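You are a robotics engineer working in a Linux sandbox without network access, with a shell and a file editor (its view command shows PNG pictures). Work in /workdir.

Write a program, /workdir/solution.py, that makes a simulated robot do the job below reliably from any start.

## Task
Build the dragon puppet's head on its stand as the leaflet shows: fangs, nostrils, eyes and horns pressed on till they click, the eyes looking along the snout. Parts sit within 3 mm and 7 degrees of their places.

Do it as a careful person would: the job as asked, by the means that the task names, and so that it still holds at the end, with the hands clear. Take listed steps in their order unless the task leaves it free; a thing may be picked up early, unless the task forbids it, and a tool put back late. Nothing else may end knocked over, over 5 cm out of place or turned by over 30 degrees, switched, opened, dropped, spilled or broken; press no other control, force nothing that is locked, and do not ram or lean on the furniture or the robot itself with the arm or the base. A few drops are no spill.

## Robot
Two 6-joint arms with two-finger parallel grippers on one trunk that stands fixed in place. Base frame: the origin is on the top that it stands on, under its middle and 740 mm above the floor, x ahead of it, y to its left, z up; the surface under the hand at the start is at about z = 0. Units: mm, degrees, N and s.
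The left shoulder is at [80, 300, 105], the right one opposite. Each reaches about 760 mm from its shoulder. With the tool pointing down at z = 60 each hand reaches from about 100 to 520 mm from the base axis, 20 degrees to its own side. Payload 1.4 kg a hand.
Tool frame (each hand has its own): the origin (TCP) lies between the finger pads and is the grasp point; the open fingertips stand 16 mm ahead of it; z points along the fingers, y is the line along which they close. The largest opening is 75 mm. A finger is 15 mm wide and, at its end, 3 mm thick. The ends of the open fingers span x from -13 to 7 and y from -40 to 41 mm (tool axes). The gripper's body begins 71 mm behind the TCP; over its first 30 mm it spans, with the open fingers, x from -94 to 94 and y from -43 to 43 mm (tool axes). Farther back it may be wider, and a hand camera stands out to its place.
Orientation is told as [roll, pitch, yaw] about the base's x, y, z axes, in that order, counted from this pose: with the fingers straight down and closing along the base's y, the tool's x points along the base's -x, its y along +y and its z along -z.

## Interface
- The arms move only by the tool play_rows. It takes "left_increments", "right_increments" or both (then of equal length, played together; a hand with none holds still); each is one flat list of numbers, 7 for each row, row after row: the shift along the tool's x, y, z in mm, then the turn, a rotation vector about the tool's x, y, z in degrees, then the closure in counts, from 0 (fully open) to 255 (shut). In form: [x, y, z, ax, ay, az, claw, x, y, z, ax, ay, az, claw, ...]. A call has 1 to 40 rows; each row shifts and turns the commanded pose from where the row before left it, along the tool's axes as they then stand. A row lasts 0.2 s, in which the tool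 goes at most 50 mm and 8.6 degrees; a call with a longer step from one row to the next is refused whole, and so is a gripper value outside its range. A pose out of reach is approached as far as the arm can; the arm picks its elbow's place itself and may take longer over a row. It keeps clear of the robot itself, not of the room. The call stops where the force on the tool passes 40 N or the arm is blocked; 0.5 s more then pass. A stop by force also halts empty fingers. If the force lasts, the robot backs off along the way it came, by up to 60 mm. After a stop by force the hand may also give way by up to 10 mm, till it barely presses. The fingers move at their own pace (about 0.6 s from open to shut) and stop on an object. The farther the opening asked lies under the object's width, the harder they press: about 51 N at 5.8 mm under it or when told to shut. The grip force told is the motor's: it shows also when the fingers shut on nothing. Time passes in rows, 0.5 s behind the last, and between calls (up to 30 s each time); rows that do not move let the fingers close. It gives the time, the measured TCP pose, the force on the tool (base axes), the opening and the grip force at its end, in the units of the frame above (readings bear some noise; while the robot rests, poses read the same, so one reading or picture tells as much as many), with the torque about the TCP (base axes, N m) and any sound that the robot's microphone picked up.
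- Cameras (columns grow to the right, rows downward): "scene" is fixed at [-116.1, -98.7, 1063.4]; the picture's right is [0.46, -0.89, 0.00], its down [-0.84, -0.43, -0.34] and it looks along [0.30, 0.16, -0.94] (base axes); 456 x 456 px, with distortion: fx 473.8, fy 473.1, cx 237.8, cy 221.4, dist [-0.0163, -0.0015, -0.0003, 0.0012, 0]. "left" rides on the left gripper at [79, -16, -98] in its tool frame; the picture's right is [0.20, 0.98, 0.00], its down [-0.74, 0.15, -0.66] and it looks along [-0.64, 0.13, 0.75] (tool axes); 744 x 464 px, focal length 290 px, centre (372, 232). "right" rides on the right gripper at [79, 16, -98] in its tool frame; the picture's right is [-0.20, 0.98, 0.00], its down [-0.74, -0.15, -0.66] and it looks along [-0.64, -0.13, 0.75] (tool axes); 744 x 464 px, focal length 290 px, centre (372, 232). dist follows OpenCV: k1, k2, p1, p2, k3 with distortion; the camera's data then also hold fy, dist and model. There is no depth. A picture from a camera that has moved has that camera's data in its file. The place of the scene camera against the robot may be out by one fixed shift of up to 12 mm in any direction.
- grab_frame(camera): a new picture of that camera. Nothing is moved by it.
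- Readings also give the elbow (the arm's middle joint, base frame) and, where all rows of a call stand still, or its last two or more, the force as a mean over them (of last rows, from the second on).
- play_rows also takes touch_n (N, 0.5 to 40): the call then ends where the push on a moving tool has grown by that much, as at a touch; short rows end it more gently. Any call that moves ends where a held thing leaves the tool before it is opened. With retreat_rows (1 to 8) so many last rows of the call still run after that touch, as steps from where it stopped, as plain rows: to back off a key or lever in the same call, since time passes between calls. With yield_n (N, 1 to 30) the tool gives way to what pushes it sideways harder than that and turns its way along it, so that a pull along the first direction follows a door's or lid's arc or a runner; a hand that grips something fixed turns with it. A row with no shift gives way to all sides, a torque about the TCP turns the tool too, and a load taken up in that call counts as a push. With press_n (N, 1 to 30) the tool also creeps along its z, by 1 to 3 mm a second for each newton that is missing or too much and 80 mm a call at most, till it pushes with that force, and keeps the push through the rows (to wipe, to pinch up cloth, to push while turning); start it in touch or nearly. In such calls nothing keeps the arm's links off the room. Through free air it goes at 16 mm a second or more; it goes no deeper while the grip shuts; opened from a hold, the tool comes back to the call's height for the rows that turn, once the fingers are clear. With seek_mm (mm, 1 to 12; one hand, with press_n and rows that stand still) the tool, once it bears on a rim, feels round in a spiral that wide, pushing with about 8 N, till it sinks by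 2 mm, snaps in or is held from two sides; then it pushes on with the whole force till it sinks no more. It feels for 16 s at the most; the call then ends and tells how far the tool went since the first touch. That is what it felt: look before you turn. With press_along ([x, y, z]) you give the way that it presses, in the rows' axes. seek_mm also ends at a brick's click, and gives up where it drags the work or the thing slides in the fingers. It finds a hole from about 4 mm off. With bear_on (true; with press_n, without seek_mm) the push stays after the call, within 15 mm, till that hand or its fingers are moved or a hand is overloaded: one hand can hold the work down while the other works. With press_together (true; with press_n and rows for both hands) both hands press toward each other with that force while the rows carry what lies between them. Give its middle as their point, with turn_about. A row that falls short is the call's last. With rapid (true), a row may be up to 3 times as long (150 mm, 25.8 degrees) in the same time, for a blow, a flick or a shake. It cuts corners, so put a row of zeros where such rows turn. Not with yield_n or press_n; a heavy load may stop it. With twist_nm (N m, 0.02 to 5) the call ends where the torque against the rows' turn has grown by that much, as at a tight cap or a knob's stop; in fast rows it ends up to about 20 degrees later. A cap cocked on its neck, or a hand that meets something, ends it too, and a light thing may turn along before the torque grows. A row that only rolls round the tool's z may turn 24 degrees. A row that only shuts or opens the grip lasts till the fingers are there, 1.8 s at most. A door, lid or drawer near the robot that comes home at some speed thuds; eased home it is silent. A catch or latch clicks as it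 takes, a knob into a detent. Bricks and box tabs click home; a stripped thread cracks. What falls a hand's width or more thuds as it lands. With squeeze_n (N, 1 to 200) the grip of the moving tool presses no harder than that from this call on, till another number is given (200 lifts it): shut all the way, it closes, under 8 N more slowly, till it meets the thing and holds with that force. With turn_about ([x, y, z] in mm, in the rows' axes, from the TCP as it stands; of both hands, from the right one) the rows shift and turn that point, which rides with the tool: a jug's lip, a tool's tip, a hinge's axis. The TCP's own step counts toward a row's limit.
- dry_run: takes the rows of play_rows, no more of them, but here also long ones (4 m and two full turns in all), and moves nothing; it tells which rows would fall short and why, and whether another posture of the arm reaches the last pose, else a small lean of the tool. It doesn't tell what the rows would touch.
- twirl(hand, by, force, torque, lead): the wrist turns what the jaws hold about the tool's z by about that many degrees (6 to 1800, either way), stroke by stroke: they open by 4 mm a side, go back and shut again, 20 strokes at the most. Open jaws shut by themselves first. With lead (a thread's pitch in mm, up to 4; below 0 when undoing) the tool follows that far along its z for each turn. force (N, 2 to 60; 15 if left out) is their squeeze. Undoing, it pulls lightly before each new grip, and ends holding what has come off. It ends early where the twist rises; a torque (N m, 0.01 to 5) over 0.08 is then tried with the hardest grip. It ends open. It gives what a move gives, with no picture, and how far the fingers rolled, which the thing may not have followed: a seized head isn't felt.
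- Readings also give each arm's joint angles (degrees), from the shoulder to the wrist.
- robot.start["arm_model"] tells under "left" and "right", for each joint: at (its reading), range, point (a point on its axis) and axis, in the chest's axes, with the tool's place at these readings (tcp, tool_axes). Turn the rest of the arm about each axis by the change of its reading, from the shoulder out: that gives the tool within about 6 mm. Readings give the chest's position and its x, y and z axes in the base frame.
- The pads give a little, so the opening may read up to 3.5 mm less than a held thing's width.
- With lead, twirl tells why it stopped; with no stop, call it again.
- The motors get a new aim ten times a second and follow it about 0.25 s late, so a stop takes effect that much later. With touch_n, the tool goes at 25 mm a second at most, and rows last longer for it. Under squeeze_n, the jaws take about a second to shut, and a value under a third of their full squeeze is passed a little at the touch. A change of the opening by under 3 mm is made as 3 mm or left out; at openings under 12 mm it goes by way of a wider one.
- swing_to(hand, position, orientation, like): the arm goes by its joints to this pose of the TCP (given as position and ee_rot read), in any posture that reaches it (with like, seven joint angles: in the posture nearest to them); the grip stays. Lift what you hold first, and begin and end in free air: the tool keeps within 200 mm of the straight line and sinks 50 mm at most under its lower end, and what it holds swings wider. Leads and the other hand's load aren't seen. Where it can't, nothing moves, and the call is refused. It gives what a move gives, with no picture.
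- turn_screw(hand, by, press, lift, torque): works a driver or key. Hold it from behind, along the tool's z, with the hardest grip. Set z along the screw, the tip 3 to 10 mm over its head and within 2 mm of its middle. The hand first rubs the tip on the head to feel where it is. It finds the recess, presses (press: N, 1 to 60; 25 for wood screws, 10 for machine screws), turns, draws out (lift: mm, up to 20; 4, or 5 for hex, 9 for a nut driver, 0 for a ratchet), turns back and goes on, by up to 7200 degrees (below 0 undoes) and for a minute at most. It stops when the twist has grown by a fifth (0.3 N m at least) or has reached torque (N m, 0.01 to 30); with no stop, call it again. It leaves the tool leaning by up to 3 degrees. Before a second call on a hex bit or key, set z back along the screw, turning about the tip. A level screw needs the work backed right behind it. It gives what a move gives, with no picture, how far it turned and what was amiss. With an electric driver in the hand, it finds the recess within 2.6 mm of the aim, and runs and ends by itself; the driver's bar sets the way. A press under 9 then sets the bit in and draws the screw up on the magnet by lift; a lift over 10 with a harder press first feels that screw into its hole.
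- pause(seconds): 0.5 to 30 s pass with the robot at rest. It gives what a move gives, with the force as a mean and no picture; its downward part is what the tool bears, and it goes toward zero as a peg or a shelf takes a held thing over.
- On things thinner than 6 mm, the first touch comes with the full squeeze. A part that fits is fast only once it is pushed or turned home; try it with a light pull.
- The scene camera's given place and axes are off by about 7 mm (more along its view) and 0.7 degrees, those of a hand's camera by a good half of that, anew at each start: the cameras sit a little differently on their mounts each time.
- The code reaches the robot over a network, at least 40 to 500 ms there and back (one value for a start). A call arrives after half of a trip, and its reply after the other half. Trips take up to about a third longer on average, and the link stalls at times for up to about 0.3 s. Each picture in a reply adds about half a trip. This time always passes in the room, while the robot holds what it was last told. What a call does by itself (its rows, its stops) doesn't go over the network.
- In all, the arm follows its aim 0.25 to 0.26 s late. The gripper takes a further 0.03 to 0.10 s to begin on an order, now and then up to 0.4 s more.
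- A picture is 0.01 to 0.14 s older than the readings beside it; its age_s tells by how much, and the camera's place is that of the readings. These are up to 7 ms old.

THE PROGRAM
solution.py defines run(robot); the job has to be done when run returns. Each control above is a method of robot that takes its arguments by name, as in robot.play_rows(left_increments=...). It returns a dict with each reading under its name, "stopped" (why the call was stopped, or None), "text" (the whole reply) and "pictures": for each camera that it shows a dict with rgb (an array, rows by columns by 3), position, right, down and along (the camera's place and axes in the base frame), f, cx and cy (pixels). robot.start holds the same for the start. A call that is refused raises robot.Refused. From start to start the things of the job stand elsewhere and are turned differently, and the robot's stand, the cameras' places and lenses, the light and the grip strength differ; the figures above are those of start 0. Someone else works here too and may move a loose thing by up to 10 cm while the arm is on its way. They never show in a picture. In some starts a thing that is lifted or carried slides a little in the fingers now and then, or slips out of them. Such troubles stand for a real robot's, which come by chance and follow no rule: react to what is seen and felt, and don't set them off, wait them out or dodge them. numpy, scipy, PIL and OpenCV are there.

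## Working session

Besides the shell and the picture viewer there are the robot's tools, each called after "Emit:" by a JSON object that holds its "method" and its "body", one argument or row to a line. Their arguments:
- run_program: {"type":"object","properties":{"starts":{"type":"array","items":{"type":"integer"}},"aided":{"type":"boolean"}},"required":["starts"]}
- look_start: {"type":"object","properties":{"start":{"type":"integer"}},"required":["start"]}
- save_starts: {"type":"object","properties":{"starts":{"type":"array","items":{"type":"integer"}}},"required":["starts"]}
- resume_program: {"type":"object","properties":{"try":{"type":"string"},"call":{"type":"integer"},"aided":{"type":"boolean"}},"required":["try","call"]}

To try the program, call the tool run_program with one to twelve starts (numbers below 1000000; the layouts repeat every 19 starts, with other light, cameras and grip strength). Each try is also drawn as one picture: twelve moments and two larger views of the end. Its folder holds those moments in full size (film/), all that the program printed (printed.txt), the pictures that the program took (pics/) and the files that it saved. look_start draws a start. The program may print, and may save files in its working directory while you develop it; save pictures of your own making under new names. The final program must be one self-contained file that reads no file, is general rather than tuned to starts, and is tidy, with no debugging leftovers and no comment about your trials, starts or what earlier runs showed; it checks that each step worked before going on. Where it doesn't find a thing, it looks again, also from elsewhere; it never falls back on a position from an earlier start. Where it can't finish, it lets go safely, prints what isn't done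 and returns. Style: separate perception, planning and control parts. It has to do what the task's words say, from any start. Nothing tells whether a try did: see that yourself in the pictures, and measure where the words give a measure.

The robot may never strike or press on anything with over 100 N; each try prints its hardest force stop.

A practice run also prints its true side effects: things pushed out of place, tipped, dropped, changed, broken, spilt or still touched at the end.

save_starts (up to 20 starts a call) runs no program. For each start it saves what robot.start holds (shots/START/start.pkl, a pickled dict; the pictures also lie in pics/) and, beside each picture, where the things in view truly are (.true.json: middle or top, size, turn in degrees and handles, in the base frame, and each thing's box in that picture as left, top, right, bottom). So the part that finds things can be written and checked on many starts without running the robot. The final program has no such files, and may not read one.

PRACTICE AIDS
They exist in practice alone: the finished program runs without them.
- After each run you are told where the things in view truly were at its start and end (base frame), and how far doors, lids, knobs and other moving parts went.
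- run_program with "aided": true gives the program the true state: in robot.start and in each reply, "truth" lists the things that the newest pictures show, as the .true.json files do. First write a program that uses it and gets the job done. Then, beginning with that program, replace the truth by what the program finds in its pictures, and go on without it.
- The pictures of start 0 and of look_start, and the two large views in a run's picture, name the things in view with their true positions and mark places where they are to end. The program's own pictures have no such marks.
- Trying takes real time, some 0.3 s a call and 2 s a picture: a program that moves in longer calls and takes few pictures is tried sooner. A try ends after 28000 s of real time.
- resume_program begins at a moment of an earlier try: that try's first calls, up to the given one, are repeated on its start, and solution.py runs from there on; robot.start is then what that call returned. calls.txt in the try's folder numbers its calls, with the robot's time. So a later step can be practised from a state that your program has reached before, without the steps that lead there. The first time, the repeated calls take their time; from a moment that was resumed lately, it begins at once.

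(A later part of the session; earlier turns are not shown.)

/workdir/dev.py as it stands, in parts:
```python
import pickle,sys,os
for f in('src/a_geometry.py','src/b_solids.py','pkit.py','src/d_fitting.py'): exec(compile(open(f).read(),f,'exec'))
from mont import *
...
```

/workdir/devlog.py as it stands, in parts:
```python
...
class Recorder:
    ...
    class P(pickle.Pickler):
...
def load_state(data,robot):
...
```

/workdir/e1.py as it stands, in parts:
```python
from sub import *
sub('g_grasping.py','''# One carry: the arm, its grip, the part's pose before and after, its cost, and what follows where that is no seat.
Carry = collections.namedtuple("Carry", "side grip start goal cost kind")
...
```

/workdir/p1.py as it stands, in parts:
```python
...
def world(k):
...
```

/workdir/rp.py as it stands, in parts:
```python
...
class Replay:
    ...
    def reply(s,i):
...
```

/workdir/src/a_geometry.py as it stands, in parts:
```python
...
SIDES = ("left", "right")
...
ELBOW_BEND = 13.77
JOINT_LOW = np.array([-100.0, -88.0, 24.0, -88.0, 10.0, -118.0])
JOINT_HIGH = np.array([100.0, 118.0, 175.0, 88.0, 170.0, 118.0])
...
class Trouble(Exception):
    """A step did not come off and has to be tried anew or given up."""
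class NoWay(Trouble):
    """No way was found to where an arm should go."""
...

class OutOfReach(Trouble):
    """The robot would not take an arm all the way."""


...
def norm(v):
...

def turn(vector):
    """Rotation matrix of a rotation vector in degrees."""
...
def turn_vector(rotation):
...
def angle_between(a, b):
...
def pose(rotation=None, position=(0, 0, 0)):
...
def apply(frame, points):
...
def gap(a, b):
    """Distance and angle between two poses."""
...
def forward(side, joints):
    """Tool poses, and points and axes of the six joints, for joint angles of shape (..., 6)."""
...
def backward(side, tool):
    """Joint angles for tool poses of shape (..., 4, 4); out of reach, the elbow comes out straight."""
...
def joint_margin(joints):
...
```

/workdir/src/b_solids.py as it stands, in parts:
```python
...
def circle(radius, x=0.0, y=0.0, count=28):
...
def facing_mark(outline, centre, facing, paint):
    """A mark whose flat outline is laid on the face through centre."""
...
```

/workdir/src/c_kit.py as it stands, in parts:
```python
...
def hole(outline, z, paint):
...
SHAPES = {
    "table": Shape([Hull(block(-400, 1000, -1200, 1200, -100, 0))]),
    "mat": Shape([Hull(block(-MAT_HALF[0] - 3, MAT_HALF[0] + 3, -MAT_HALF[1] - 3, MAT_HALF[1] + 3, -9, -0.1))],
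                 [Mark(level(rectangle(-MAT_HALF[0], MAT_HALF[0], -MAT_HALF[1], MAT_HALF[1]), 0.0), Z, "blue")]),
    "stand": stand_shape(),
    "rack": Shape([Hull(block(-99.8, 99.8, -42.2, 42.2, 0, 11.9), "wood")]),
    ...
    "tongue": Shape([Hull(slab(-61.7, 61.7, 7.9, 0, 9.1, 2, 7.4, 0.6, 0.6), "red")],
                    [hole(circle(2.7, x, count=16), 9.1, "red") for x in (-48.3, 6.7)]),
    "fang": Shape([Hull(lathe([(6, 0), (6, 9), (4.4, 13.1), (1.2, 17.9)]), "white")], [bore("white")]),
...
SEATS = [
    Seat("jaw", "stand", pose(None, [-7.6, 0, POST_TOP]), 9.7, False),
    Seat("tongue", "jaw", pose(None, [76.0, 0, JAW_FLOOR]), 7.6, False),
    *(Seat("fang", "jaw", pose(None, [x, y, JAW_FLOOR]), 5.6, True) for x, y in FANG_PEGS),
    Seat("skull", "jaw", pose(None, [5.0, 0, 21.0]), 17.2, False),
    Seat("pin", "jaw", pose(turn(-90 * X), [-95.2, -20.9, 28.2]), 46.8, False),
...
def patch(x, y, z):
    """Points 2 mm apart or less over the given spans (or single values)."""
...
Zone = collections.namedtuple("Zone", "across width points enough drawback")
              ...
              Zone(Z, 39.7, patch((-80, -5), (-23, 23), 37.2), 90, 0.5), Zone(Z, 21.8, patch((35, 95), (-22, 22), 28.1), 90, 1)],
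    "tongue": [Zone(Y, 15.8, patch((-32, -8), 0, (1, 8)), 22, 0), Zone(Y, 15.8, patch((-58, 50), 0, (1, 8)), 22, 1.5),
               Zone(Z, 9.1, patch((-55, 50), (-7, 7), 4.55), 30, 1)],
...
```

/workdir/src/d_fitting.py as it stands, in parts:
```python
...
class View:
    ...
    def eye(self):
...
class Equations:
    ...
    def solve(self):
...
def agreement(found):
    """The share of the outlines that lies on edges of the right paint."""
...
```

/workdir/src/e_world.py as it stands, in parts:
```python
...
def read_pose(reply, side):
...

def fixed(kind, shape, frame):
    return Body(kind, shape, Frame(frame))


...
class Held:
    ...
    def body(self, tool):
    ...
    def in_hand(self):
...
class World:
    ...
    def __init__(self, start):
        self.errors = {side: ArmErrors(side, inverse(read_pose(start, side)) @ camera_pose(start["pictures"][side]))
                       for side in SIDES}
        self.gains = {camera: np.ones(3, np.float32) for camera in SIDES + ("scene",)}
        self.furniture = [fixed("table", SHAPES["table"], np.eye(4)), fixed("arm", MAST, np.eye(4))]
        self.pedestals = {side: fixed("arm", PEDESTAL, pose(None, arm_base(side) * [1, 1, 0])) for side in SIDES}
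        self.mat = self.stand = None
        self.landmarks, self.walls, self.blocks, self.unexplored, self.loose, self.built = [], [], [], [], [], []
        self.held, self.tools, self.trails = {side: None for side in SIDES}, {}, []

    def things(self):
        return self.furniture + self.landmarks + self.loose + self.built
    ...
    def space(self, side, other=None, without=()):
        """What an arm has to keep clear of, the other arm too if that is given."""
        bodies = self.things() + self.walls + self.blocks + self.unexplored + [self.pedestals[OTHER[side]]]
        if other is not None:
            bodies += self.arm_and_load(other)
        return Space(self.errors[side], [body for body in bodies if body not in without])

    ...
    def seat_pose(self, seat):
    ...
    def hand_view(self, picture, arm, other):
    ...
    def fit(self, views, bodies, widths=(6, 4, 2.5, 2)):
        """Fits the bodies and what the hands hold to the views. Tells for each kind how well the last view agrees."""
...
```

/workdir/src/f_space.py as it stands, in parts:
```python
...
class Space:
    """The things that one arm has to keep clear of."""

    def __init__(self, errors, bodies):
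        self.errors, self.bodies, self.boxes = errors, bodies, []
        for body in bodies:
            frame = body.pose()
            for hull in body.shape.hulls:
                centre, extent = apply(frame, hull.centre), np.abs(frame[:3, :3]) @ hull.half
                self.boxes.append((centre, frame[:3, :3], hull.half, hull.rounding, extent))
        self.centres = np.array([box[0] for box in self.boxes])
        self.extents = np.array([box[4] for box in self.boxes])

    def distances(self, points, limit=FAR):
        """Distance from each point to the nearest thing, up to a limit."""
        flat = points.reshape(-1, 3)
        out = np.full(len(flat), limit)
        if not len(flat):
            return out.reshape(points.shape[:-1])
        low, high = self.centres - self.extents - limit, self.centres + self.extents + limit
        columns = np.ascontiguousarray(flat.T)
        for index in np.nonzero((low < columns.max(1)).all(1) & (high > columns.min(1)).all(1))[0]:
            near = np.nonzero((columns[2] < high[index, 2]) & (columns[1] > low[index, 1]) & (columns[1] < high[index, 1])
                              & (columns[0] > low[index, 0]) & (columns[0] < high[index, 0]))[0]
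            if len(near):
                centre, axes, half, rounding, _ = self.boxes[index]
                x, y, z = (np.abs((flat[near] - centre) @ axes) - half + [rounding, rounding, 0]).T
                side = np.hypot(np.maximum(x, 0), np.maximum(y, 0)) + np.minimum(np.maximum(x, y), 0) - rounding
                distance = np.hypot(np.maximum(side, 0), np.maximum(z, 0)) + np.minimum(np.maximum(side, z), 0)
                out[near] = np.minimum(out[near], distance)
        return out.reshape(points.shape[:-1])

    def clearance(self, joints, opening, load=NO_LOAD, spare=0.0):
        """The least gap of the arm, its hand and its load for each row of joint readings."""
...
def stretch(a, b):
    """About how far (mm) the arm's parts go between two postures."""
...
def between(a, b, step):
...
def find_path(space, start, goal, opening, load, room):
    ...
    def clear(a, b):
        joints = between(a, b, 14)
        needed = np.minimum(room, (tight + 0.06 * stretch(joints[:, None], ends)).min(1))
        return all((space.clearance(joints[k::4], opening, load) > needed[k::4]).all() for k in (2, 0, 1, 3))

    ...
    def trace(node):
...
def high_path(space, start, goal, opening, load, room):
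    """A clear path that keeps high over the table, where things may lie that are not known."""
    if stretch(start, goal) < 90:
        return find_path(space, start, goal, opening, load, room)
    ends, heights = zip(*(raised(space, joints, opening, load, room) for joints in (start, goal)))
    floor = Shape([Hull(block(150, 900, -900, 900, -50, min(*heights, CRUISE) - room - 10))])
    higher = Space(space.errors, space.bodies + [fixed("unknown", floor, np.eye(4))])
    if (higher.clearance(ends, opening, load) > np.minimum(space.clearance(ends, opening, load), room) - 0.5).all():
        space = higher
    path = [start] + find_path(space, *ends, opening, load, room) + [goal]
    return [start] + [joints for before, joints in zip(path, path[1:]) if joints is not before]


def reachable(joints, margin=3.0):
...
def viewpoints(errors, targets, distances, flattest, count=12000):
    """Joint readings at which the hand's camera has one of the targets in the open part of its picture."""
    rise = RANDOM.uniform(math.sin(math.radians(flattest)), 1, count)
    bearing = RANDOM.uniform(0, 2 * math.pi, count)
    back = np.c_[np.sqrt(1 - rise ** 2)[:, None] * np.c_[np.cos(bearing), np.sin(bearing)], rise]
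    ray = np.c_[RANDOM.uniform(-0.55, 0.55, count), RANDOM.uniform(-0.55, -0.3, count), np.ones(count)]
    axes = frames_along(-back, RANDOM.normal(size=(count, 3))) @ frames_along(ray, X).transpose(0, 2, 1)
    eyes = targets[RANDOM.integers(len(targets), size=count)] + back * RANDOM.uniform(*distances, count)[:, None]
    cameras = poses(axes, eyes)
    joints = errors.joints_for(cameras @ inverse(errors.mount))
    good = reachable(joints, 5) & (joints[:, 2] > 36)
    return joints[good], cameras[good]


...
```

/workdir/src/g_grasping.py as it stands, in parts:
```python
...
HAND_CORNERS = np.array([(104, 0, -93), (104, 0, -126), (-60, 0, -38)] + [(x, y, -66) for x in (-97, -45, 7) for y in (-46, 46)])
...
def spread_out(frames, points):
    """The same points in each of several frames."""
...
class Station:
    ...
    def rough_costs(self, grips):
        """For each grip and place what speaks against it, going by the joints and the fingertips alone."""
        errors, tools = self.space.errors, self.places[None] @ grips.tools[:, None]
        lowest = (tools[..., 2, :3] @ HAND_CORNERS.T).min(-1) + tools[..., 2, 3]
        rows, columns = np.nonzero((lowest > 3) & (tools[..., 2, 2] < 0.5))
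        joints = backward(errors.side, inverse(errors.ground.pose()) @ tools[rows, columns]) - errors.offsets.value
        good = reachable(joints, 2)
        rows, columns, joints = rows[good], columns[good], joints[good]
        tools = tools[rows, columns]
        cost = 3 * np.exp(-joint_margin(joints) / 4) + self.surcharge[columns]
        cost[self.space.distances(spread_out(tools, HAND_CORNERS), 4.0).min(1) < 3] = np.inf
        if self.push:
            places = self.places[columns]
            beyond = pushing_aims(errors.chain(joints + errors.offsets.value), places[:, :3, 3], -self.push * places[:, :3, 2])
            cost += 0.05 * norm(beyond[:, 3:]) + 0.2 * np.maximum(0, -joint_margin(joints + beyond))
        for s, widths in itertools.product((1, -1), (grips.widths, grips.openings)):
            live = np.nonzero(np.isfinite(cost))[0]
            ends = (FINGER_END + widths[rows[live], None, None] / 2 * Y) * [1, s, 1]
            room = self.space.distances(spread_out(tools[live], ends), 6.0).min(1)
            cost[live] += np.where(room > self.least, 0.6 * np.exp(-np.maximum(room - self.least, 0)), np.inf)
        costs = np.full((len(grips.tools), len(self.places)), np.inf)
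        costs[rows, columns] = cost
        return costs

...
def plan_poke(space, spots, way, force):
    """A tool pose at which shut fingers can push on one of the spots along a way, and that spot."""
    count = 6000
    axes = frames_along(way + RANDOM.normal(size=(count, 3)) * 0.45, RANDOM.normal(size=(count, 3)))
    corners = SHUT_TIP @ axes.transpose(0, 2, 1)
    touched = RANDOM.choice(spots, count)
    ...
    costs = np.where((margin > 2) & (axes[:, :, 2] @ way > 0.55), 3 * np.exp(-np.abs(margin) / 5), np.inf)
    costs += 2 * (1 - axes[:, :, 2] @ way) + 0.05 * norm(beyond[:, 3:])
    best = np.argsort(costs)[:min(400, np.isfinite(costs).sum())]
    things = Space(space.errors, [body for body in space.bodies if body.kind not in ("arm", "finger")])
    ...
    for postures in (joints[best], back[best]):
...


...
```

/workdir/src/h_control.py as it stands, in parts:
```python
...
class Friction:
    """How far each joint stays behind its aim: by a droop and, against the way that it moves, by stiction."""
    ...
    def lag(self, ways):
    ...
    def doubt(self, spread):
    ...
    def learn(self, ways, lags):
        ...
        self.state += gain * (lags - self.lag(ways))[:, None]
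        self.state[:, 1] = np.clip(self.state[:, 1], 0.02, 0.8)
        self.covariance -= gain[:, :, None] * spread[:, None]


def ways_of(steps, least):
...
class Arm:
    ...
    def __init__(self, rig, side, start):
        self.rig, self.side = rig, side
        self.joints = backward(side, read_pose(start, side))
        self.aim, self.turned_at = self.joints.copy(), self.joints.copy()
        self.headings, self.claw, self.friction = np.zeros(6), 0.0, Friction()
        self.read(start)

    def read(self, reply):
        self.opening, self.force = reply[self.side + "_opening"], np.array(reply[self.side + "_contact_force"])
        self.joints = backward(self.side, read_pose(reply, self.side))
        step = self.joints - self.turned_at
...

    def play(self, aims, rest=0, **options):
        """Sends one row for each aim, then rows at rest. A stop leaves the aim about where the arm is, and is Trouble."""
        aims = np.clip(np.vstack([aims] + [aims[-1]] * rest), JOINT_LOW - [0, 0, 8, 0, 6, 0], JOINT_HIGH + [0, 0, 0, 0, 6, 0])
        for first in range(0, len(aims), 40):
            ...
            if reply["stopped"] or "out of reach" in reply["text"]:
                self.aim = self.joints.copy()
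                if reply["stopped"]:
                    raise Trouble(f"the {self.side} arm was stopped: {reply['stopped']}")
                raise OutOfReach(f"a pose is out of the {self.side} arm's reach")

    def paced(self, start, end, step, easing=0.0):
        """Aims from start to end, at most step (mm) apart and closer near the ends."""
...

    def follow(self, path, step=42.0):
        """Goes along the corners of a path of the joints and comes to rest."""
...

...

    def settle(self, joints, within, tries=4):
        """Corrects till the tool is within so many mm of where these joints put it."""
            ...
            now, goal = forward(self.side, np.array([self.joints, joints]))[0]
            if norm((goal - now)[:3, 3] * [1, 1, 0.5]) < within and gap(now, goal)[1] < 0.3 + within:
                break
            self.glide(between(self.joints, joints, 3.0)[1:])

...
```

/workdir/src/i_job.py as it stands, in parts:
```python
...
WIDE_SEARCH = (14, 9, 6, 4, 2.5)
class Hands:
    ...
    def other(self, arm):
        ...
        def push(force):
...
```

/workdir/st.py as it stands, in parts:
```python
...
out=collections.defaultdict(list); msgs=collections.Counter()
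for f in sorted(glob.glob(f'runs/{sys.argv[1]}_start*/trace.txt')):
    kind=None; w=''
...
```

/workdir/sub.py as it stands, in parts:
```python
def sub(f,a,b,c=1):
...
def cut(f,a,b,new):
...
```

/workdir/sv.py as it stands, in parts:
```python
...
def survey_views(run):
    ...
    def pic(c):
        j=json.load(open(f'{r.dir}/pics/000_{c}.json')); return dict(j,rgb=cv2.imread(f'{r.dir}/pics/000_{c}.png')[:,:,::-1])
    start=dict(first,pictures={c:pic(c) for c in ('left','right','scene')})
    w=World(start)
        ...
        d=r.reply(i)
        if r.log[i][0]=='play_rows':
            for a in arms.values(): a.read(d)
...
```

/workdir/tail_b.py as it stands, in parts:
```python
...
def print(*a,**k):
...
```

```bash
cd /workdir && cp -r src tmp/src025 && cat sub.py && python3 - <<'E'
from sub import *
sub('a_geometry','JOINT_LOW = np.array([-100.0, -88.0, 24.0,','JOINT_LOW = np.array([-100.0, -88.0, 33.0,')
sub('a_geometry','''class OutOfReach(Trouble):''','''class Blocked(Trouble):
    """An arm has met something where there should be free air."""


class OutOfReach(Trouble):''')
sub('e_world','''def fixed(kind''','''def read_joints(reply, side):
    """The joint angles that best suit both their own rounded readings and that of the tool's pose."""
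    joints, told = np.delete(reply[side + "_joint angles"], 2), read_pose(reply, side)
    tool, points, axes = forward(side, joints)
    rates = np.hstack([np.radians(np.cross(axes, tool[:3, 3] - points)), axes])
    miss = np.r_[(told - tool)[:3, 3], turn_vector(told[:3, :3] @ tool[:3, :3].T)]
    return joints + np.linalg.solve(rates @ rates.T + np.eye(6), rates @ miss)


def fixed(kind''')
sub('h_control','''        self.joints = backward(side, read_pose(start, side))
        self.aim, self.turned_at = self.joints.copy(), self.joints.copy()
        self.headings, self.claw, self.friction = np.zeros(6), 0.0, Friction()
''','''        self.joints = read_joints(start, side)
        self.aim, self.turned_at = self.joints.copy(), self.joints.copy()
        self.headings, self.claw, self.friction = np.zeros(6), 0.0, Friction()
        self.idle_forces = collections.deque([1.5] * 3, 15)
''')
sub('h_control','self.joints = backward(self.side, read_pose(reply, self.side))','self.joints = read_joints(reply, self.side)')
sub('h_control','JOINT_LOW - [0, 0, 8, 0, 6, 0]','JOINT_LOW - [0, 0, 12, 0, 6, 0]')
sub('h_control','''                self.aim = self.joints.copy()
                if reply["stopped"]:
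                    raise Trouble(f"the {self.side} arm was stopped: {reply['stopped']}")
''','''                for arm in self.rig.arms.values():
                    if arm is self or arm.side in (reply["stopped"] or ""):
                        arm.aim, arm.friction = arm.joints.copy(), Friction()
                if reply["stopped"]:
                    raise Blocked(f"the {self.side} arm was stopped: {reply['stopped']}")
''')
sub('h_control','''        self.state[:, 1] = np.clip(self.state[:, 1], 0.02, 0.8)
''','''        self.state = np.clip(self.state, [-2.5, 0.02], [2.5, 0.8])
''')
cut('h_control','    def follow(self','    def settle(self','''    def strain(self):
        """How much harder (N) the arm seems to push than its friction accounts for."""
        return norm(self.force) - 2.8 - 1.5 * np.median(self.idle_forces)

    def arrive(self, path, ways, doubt):
        """Ends a move through free air. It learns from how far it fell short, or backs off from what is in the way."""
        tools = forward(self.side, np.array([self.joints, path[-1]]))[0]
        if self.strain() > (1.5 if gap(*tools)[0] > 3.5 else 5.0):
            fine = np.vstack([between(a, b, 4.0) for a, b in zip(path, path[1:])])
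            self.friction = Friction()
            self.push(fine[max(0, stretch(fine, self.joints).argmin() - 6)], np.zeros(6))
            raise Blocked(f"something is in the {self.side} arm's way")
        if self.strain() < 0:
            self.friction.doubt(doubt)
            self.friction.learn(ways, self.aim - self.joints)

    def follow(self, path, step=42.0):
        """Goes along the corners of a path of the joints and comes to rest."""
        ways = ways_of(np.diff(path, axis=0), 0.4)
        corners = [self.aim] + [joints + self.friction.lag(way) for joints, way in zip(path[1:], ways)]
        self.play(np.vstack([self.paced(a, b, step, 0.7) for a, b in zip(corners, corners[1:])]), rest=2)
        self.headings = np.where(ways[-1] != 0, ways[-1], self.headings)
        self.idle_forces.append(norm(self.force))
        self.arrive(path, ways[-1], 0.3)

    def glide(self, path, free=True):
        """Goes through closely spaced postures, making up for friction, in free air or not."""
        ways, start, anchor, aims = np.zeros(6), self.joints, self.joints, []
        for joints in path:
            moving = np.abs(joints - anchor) > 0.03
            ways, anchor = np.where(moving, np.sign(joints - anchor), ways), np.where(moving, joints, anchor)
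            aims.append(joints + self.friction.lag(ways))
        self.play(np.array(aims), rest=3)
        if free:
            self.arrive([start, *path], ways, 0.04 + 0.002 * stretch(start, path[-1]))

''')
sub('h_control','def settle(self, joints, within, tries=4)','def settle(self, joints, within, tries=3)')
sub('h_control','''            if norm((goal - now)[:3, 3] * [1, 1, 0.5]) < within and gap(now, goal)[1] < 0.3 + within:
''','''            if self.strain() > 0 or norm((goal - now)[:3, 3] * [1, 1, 0.5]) < within > gap(now, goal)[1] - 0.3:
''')
sub('f_space','''        needed = np.minimum(room, (tight + 0.06 * stretch(joints[:, None], ends)).min(1))
''','''        away = stretch(joints[:, None], ends)
        needed = np.minimum(np.minimum(tight + 0.15 * away, np.maximum(tight, 0) + 0.06 * away).min(1), room)
''')
sub('f_space','''    if stretch(start, goal) < 90:
''','''    if space.clearance(goal, opening, load)[0] < -1 or not reachable(goal, -4):
        raise NoWay("there is no room at the goal")
    if stretch(start, goal) < 90:
''')
sub('f_space','''    """The things that one arm has to keep clear of."""

    def __init__(self, errors, bodies):
        self.errors, self.bodies, self.boxes = errors, bodies, []
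''','''    """The things that one arm has to keep clear of, and the poses of its tool at which something went wrong."""

    def __init__(self, errors, bodies, mishaps=()):
        self.errors, self.bodies, self.mishaps, self.boxes = errors, bodies, mishaps, []
''')
sub('f_space','''    def distances(self, points''','''    def wariness(self, tools):
        """What speaks against poses of the tool for being like those of the mishaps."""
        return sum(2.5 * np.exp(-(((tools - mishap) / [0.8, 0.8, 0.8, 30]) ** 2).sum((1, 2))) for mishap in self.mishaps)

    def distances(self, points''')
sub('f_space','good = reachable(joints, 5) & (joints[:, 2] > 36)','good = reachable(joints, 5)')
sub('e_world','''        return Space(self.errors[side], [body for body in bodies if body not in without])''','''        return Space(self.errors[side], [body for body in bodies if body not in without], self.mishaps[side])''')
sub('e_world','''{side: None for side in SIDES}, {}, []
''','''{side: None for side in SIDES}, {}, []
        self.mishaps = collections.defaultdict(list)
''')
sub('g_grasping','''        cost = 3 * np.exp(-joint_margin(joints) / 4) + self.surcharge[columns]
        cost[self.space.distances(spread_out(tools, HAND_CORNERS), 4.0).min(1) < 3] = np.inf
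''','''        cost = 3 * np.exp(-joint_margin(joints) / 4) + self.surcharge[columns] + self.space.wariness(tools)
        room = self.space.distances(spread_out(tools, HAND_CORNERS), 20.0).min(1)
        cost += np.where(room > 3, 2.5 * np.exp(-np.abs(room - 3) / 6), np.inf)
''')
sub('g_grasping','''    costs += 2 * (1 - axes[:, :, 2] @ way) + 0.05 * norm(beyond[:, 3:])
''','''    costs += 2 * (1 - axes[:, :, 2] @ way) + 0.05 * norm(beyond[:, 3:]) + space.wariness(tools)
''')
sub('c_kit','''[hole(circle(2.7, x, count=16), 9.1, "red") for x in (-48.3, 6.7)]),''','''[facing_mark(circle(2.7, count=16)[::-1], [x, 0, 4.55 + 4.55 * s], s * Z, "red")
                     for x in (-48.3, 6.7) for s in (1, -1)]),''')
sub('c_kit','''[Zone(Y, 15.8, patch((-32, -8), 0, (1, 8)), 22, 0), Zone(Y, 15.8, patch((-58, 50), 0, (1, 8)), 22, 1.5),''','''[Zone(Y, 15.8, patch((-14, 14), 0, (1, 8)), 26, 0), Zone(Y, 15.8, patch((-58, 50), 0, (1, 8)), 26, 1.5),''')
E
cat > al.py <<'E'
"al.py RUNGLOB : the align pictures of logged tries, for trying ways to fit them offline"
import sys,re; from rp import *
DY={2:195,4:195,16:195,1:-5,10:-5,14:-5,8:-55,15:-105,12:45}
def cases(pattern,kinds=None):
    for d in sorted(glob.glob('runs/'+pattern)):
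        run=d[5:]; r=Replay(run); ends=[int(m[1]) for m in re.finditer(r'\[(\d+)\]   aligned',open(d+'/trace.txt').read())]
        cks=sorted((int(f.split('ck_')[1].split('_')[0]),f) for f in glob.glob(d+'/ck_*_s*'))
        for end in ends:
            n,f=[c for c in cks if c[0]<end][-1]; seat=SEATS[int(f.split('_s')[-1][:-4])]
            if kinds and seat.kind not in kinds: continue
            b=load_state(open(f,'rb').read(),r)[0]; w=b.world; w.mishaps=collections.defaultdict(list)
            arm=next(a for a in b.arms.values() if w.held[a.side]); held=w.held[arm.side]
            if held.kind!=seat.kind or held.tries: continue
            def shots(r=r,n=n,end=end,b=b,arm=arm,seat=seat):
                for i in range(n-r.first,end-r.first):
                    name,k,rep=r.log[i]
                    if name=='play_rows':
                        for a in b.arms.values(): a.read(rep)
                    else:
                        a=b.arms[k['camera']]; T=rep['truth']; want=b.world.seat_pose(seat)[:3,3]
                        t=min((t for t in T if seat.kind in t['name']),key=lambda t:norm(np.array(t['centre'])-b.tool(arm)[:3,3]),default=None)
                        base=[t for t in T if seat.base in t['name']]
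                        yield i+r.first+1,b.world.hand_view(r.reply(i)['pictures'][a.side],a,b.other(a)),t,base[0] if base else None
            yield run,b,arm,seat,shots()
def error(b,arm,seat,t,base):
    "estimate minus truth: lateral, height, tilt"
    w=b.world; P=b.tool(arm)@w.held[arm.side].in_hand(); sh=SHAPES[seat.kind]; B=w.base(seat)
    if not t or not base: return None
    mid=lambda s:(s.high+s.low)/2
    e=apply(P,mid(sh))-apply(B.pose(),mid(B.shape)); e=turn((base['yaw']%180-np.degrees(np.arctan2(*B.pose()[1::-1,0]))%180)*Z)@e if abs(base['yaw']%180-90)>2 else turn((90-np.degrees(np.arctan2(*B.pose()[1::-1,0])))*Z)@e
    return np.r_[e-(np.array(t['centre'])-base['centre']),angle_between(P[:3,2],Z)-t['tilt']]
E
cat > tmp/k.py <<'E'
import sys; sys.path.insert(0,'.')
from al import *
out=collections.defaultdict(list)
for run,b,arm,seat,shots in cases(sys.argv[1],('fang','nostril','horn','eye','ear','crest')):
    w=b.world; base=w.base(seat); held=w.held[arm.side]; views=[]; row=[]
    for k,(n,v,t,bt) in enumerate(shots):
        views=views[-5:]+[v]
        if k>=2 and k%2==0: continue
        found=w.fit(views,[base],WIDE_SEARCH if k==0 else WIDE_SEARCH[1:] if k==1 else (4,2.5,2))
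        if k in(1,3):
            ag=[agreement([o for o in found if o.view is u and o.body.kind==seat.kind and o.body in u.loads]) for u in views[-2:]]
            e=error(b,arm,seat,t,bt); keep=held.error.value; held.error.value=0*keep; e0=error(b,arm,seat,t,bt); held.error.value=keep
            if k==3 and e is not None: print(run[9:],n,seat.kind[:3],'prior',e0.round(1),'fit',e.round(1),np.round(ag,2),flush=True)
        if k==3: break
E
export OMP_NUM_THREADS=1 OPENBLAS_NUM_THREADS=1; python3 tmp/k.py '025_start1*' > tmp/o1 2>&1 & python3 tmp/k.py '025_start[2-9]' > tmp/o2 2>&1; wait; cat tmp/o1 tmp/o2 | sort -k3,3 -s | grep -v "ear\|cre" | sed 's/  */ /g;s/\[ /[/g' | head -90
```

```text
def sub(f,a,b,c=1):
    f='src/'+f if '/' not in f and f[1]=='_' else f
    s=open(f).read(); assert a in s,(f,a[:60]); open(f,'w').write(s.replace(a,b) if c==0 else s.replace(a,b,c))
def cut(f,a,b,new):
    "replace from start marker a up to (not including) marker b"
    f='src/'+f if '/' not in f and f[1]=='_' else f
    s=open(f).read(); i=s.index(a); j=s.index(b,i+1) if b else len(s); open(f,'w').write(s[:i]+new+s[j:])
1 960 eye prior [-0.6 -0.1 -0. -0.6] fit [-0.4 0.6 0.1 -0.2] [0.13 0.44]
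1 1018 eye prior [-30.7 2.5 12.4 0.2] fit [-30.1 2.2 11.7 0.4] [0.45 0.52]
10 1029 eye prior [0. 0. -0.3 -0.1] fit [-0. -0.1 -0.8 -0.5] [0.41 0.48]
10 1117 eye prior [0.6 -0.2 0.4 0.3] fit [0.3 0.1 0.4 2.1] [0.37 0.08]
17 1092 eye prior [0.3 -0.1 1. -0.1] fit [0.3 0.4 0. -0.3] [0.34 0.11]
17 1164 eye prior [-0.9 -0.5 0.3 -0.6] fit [-0.4 -0.1 0.2 -0.7] [0.27 0.46]
2 1095 eye prior [-0.3 -0.2 0.4 0.2] fit [-0.3 -0.1 -0.2 -2.4] [0.35 0.3 ]
2 1191 eye prior [-0.8 -0.2 0.8 1. ] fit [-0.1 0.2 0.5 0.9] [0.54 0.09]
3 1116 eye prior [-0.9 -1. 0.9 1.2] fit [-1.9 -1.1 -3.9 0.4] [0.03 0.08]
3 1173 eye prior [-0.1 0.1 -0.1 0.9] fit [0.1 0.1 0.6 0.7] [0.56 0.49]
5 1245 eye prior [0.7 -0.3 0.4 -0.5] fit [0.4 -0.3 0.2 0.3] [0.21 0.59]
5 1314 eye prior [-30.6 0.6 9.9 1.2] fit [-30.9 0.6 9.6 0.5] [0.33 0.15]
9 1770 eye prior [-66.9 -42.5 -75.7 -0.1] fit [-67.8 -41.1 -75.5 -1.1] [0.47 0.36]
1 225 fan prior [-1.7 0.1 0.5 0.2] fit [-0.8 0.1 -0.2 0.4] [0.3 0.44]
1 298 fan prior [-1.1 -0.8 0.9 -0.6] fit [-0.8 -0.7 0.5 -0.4] [0.34 0.26]
1 382 fan prior [-2.1 -0.9 -0.1 -0.1] fit [-1.2 -0.6 1.5 -1.9] [0.28 0.26]
1 478 fan prior [-0.1 -0.6 -0.5 -0.5] fit [-0.2 -0.6 1.2 -0.8] [0.47 0.17]
10 256 fan prior [0. -1. -0.6 -0.4] fit [-0.2 -0.9 0.1 -0.8] [0.63 0.58]
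10 361 fan prior [-0.8 -0.6 -0.7 0.2] fit [-0.5 -0.6 -0.1 -0.9] [0.6 0.29]
10 424 fan prior [-1.2 -0.9 -0.4 0.4] fit [-1.1 -0.7 2.1 2.5] [0.28 0.47]
10 554 fan prior [-2.1 -0.9 -2.5 -0.2] fit [0.3 -0.6 0.4 2.9] [0.3 0.26]
10 618 fan prior [1.4 0.6 -1.8 -0.3] fit [0.4 0.4 -0.4 0.7] [0.53 0.62]
13 462 fan prior [107.5 -10.4 -55.2 0.5] fit [108.1 -10.3 -55.8 0.7] [0.67 0.56]
13 890 fan prior [104.9 -13.8 -57.6 0.3] fit [106.1 -13.7 -57.8 -0.3] [0.47 0.48]
13 1177 fan prior [106.1 -12.1 -57.1 0.3] fit [107.2 -11.7 -56.3 0.3] [0.41 0.66]
17 292 fan prior [-0.6 0.4 -0.8 -0.2] fit [-0.4 0.5 -0.4 -1.3] [0.35 0.38]
17 339 fan prior [-0.3 -0.3 -0.6 0.2] fit [-0.2 -0.2 -0.1 0.1] [0.27 0.34]
17 424 fan prior [-0.3 0.1 -1.6 -0.2] fit [-0.5 0.3 1.5 4.9] [0.21 0.26]
17 487 fan prior [-0.1 -0.7 1.1 0.2] fit [-0. -0.1 0.6 0.9] [0.07 0.21]
17 543 fan prior [0.1 -0.5 0.4 0.7] fit [-0.3 0.2 -0.1 0.5] [0.24 0.51]
2 181 fan prior [-0.1 -0.7 -0.8 -0.9] fit [0. -0.7 -0. -0.7] [0.42 0.39]
2 251 fan prior [-0.3 -0.3 0.2 0.6] fit [-0.2 0. 0. -2. ] [0.15 0.17]
2 396 fan prior [-0.1 -0.2 0.4 0.4] fit [0.5 -0.4 0.1 -1.7] [0.27 0.31]
2 554 fan prior [-1.5 -1.1 1.8 -0.5] fit [-0.2 -0.8 1. -0.3] [0.32 0.49]
3 205 fan prior [2.5 -0.3 -4.1 -5.7] fit [2.6 0.2 -3.1 -4.8] [0.44 0.04]
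3 286 fan prior [0. -0.7 0. -0.7] fit [0.5 -0.5 -0.4 -0.6] [0.12 0.28]
3 359 fan prior [-0.4 -0.6 0.3 0.5] fit [0.1 -0.5 -0.2 0.9] [0.69 0.07]
3 405 fan prior [-0.2 -1.3 -0.5 -0.4] fit [-0.3 -1.2 2.3 -4.6] [0.27 0.38]
3 542 fan prior [0.4 0.1 0. 0.2] fit [-0. -0.1 1.2 1.4] [0.35 0.41]
5 213 fan prior [-1.4 -1. 0.6 -0.6] fit [-0.1 -1. 0.2 -3.9] [0.38 0.33]
5 304 fan prior [-0.2 -0.9 -0.4 0.5] fit [-0.2 -0.8 -0.4 0.7] [0.68 0.5 ]
5 386 fan prior [-0.3 -1. 1. -0.8] fit [-0.2 -1. 0.1 8.4] [0.44 0.55]
5 441 fan prior [-1.2 -0.8 0.4 0.3] fit [-0.6 -0.8 0.1 5.1] [0.24 0.36]
5 502 fan prior [-0.3 0. -0. -0.7] fit [0.5 -0.1 -0. -0.7] [0.17 0.23]
5 618 fan prior [-0. -0. 0.1 1. ] fit [-0.2 -0. 0.1 -0.1] [0.19 0.36]
9 196 fan prior [0. 0.3 0.3 0.3] fit [0.2 0.3 0.1 0.5] [0.52 0.4 ]
9 277 fan prior [0.2 -0. -0. -0.2] fit [0.7 -0.1 0.3 -0.5] [0.68 0.49]
9 348 fan prior [1.6 0.9 -1.8 -0.3] fit [1.5 0.8 0.3 1.2] [0.32 0.27]
9 475 fan prior [-0.4 -0.1 -0.3 0.3] fit [-0.7 0.1 1.5 4.2] [0.4 0.2]
1 1279 hor prior [0.2 0.1 -0.8 0.1] fit [0.4 -0. -0.3 2.2] [0.52 0.3 ]
1 1329 hor prior [-34.5 -1.3 10. 0.9] fit [-34.2 -1.3 9.8 0.4] [0.28 0.71]
10 1295 hor prior [105.2 414.2 171.1 -95. ] fit [104.7 415.8 170.8 -97.3] [0.47 0.56]
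10 1337 hor prior [0.7 0.2 0.4 0.5] fit [0.9 0.3 0.3 0.5] [0.39 0.68]
17 1424 hor prior [211. 276.5 168.8 -83.7] fit [211.3 275.4 168.9 -85. ] [0.32 0.14]
17 1476 hor prior [2.6 0.2 1.4 -0. ] fit [0.7 -0.5 1.9 -0.9] [0.52 0.54]
2 1377 hor prior [1.4 1. 0. 0.3] fit [1.5 1. 0.1 -0.2] [0.59 0.21]
2 1454 hor prior [-31.7 0.7 6.1 4. ] fit [-31.6 0.4 8.8 0.7] [0.02 0.55]
3 1343 hor prior [0.9 1.5 0.5 -0.2] fit [1.1 1.1 -0.2 -0.2] [0.55 0.23]
3 1397 hor prior [-35.1 0.3 7.2 4.7] fit [-34.1 0.2 10. 0.9] [0.28 0.47]
5 1538 hor prior [0.5 0.3 -1.2 0.7] fit [0.8 -0.2 -0.9 0.9] [0.48 0.31]
5 1599 hor prior [-31.5 -2.3 6.3 1.4] fit [-31. -1.7 9.9 0.5] [0.49 0.62]
1 776 nos prior [1.4 -1.3 1. -1.5] fit [1.5 -1.1 1.3 -3.9] [0.21 0.33]
1 889 nos prior [-2.8 0.2 -0.2 -1.2] fit [-3.4 -0. -1.1 -9.8] [0.41 0.27]
10 882 nos prior [1.4 0.7 0.4 -0.8] fit [1.4 -0.3 -0. -0.9] [0.63 0.72]
10 949 nos prior [2.1 0.3 0. 0.1] fit [1.7 0.2 0.8 -1.4] [0.55 0.66]
17 805 nos prior [0.8 -0. -0.9 -0.4] fit [1.2 -0.4 -0.4 -0.6] [0.6 0.64]
17 919 nos prior [-1.5 -0.1 0.9 -176.3] fit [0.4 0.1 2.1 -176.9] [0.4 0.39]
17 999 nos prior [-1.1 -0.1 0.4 0.2] fit [0.3 0.1 1.4 0.6] [0.34 0.6 ]
2 916 nos prior [-1.5 -0.4 0.2 -0.1] fit [-1.4 -0.3 0.8 -0.7] [0.66 0.22]
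2 967 nos prior [-3. -0.7 1. -0.3] fit [-2.5 -0.5 1.1 -0.9] [0.62 0.17]
3 991 nos prior [0.9 -0.3 -0.3 -2.2] fit [0.7 1. -1.3 -11.8] [0.46 0.42]
3 1059 nos prior [1.4 -1.2 1.2 -1.1] fit [0.7 -0.8 0.8 -1.9] [0.67 0.57]
5 1098 nos prior [2. 0.3 -0.9 -1.6] fit [2.7 -1.1 -1.2 -0.2] [0.38 0.13]
5 1171 nos prior [-0.8 -1.1 -0.8 1.1] fit [0.2 -0.3 -1. -9.5] [0.68 0.14]
9 1237 nos prior [-104.7 -43.9 -76.4 -0.5] fit [-104.1 -43.9 -76.6 -1.2] [0.61 0.71]
9 1492 nos prior [-103.7 -54. -75.4 0.2] fit [-101.4 -51.5 -76.6 -6.6] [0.6 0.46]Traceback (most recent call last):
  File "<stdin>", line 2, in <module>
  File "/workdir/sub.py", line 3, in sub
    s=open(f).read(); assert a in s,(f,a[:60]); open(f,'w').write(s.replace(a,b) if c==0 else s.replace(a,b,c))
      ~~~~^^^
FileNotFoundError: [Errno 2] No such file or directory: 'src/a_geometry'
```

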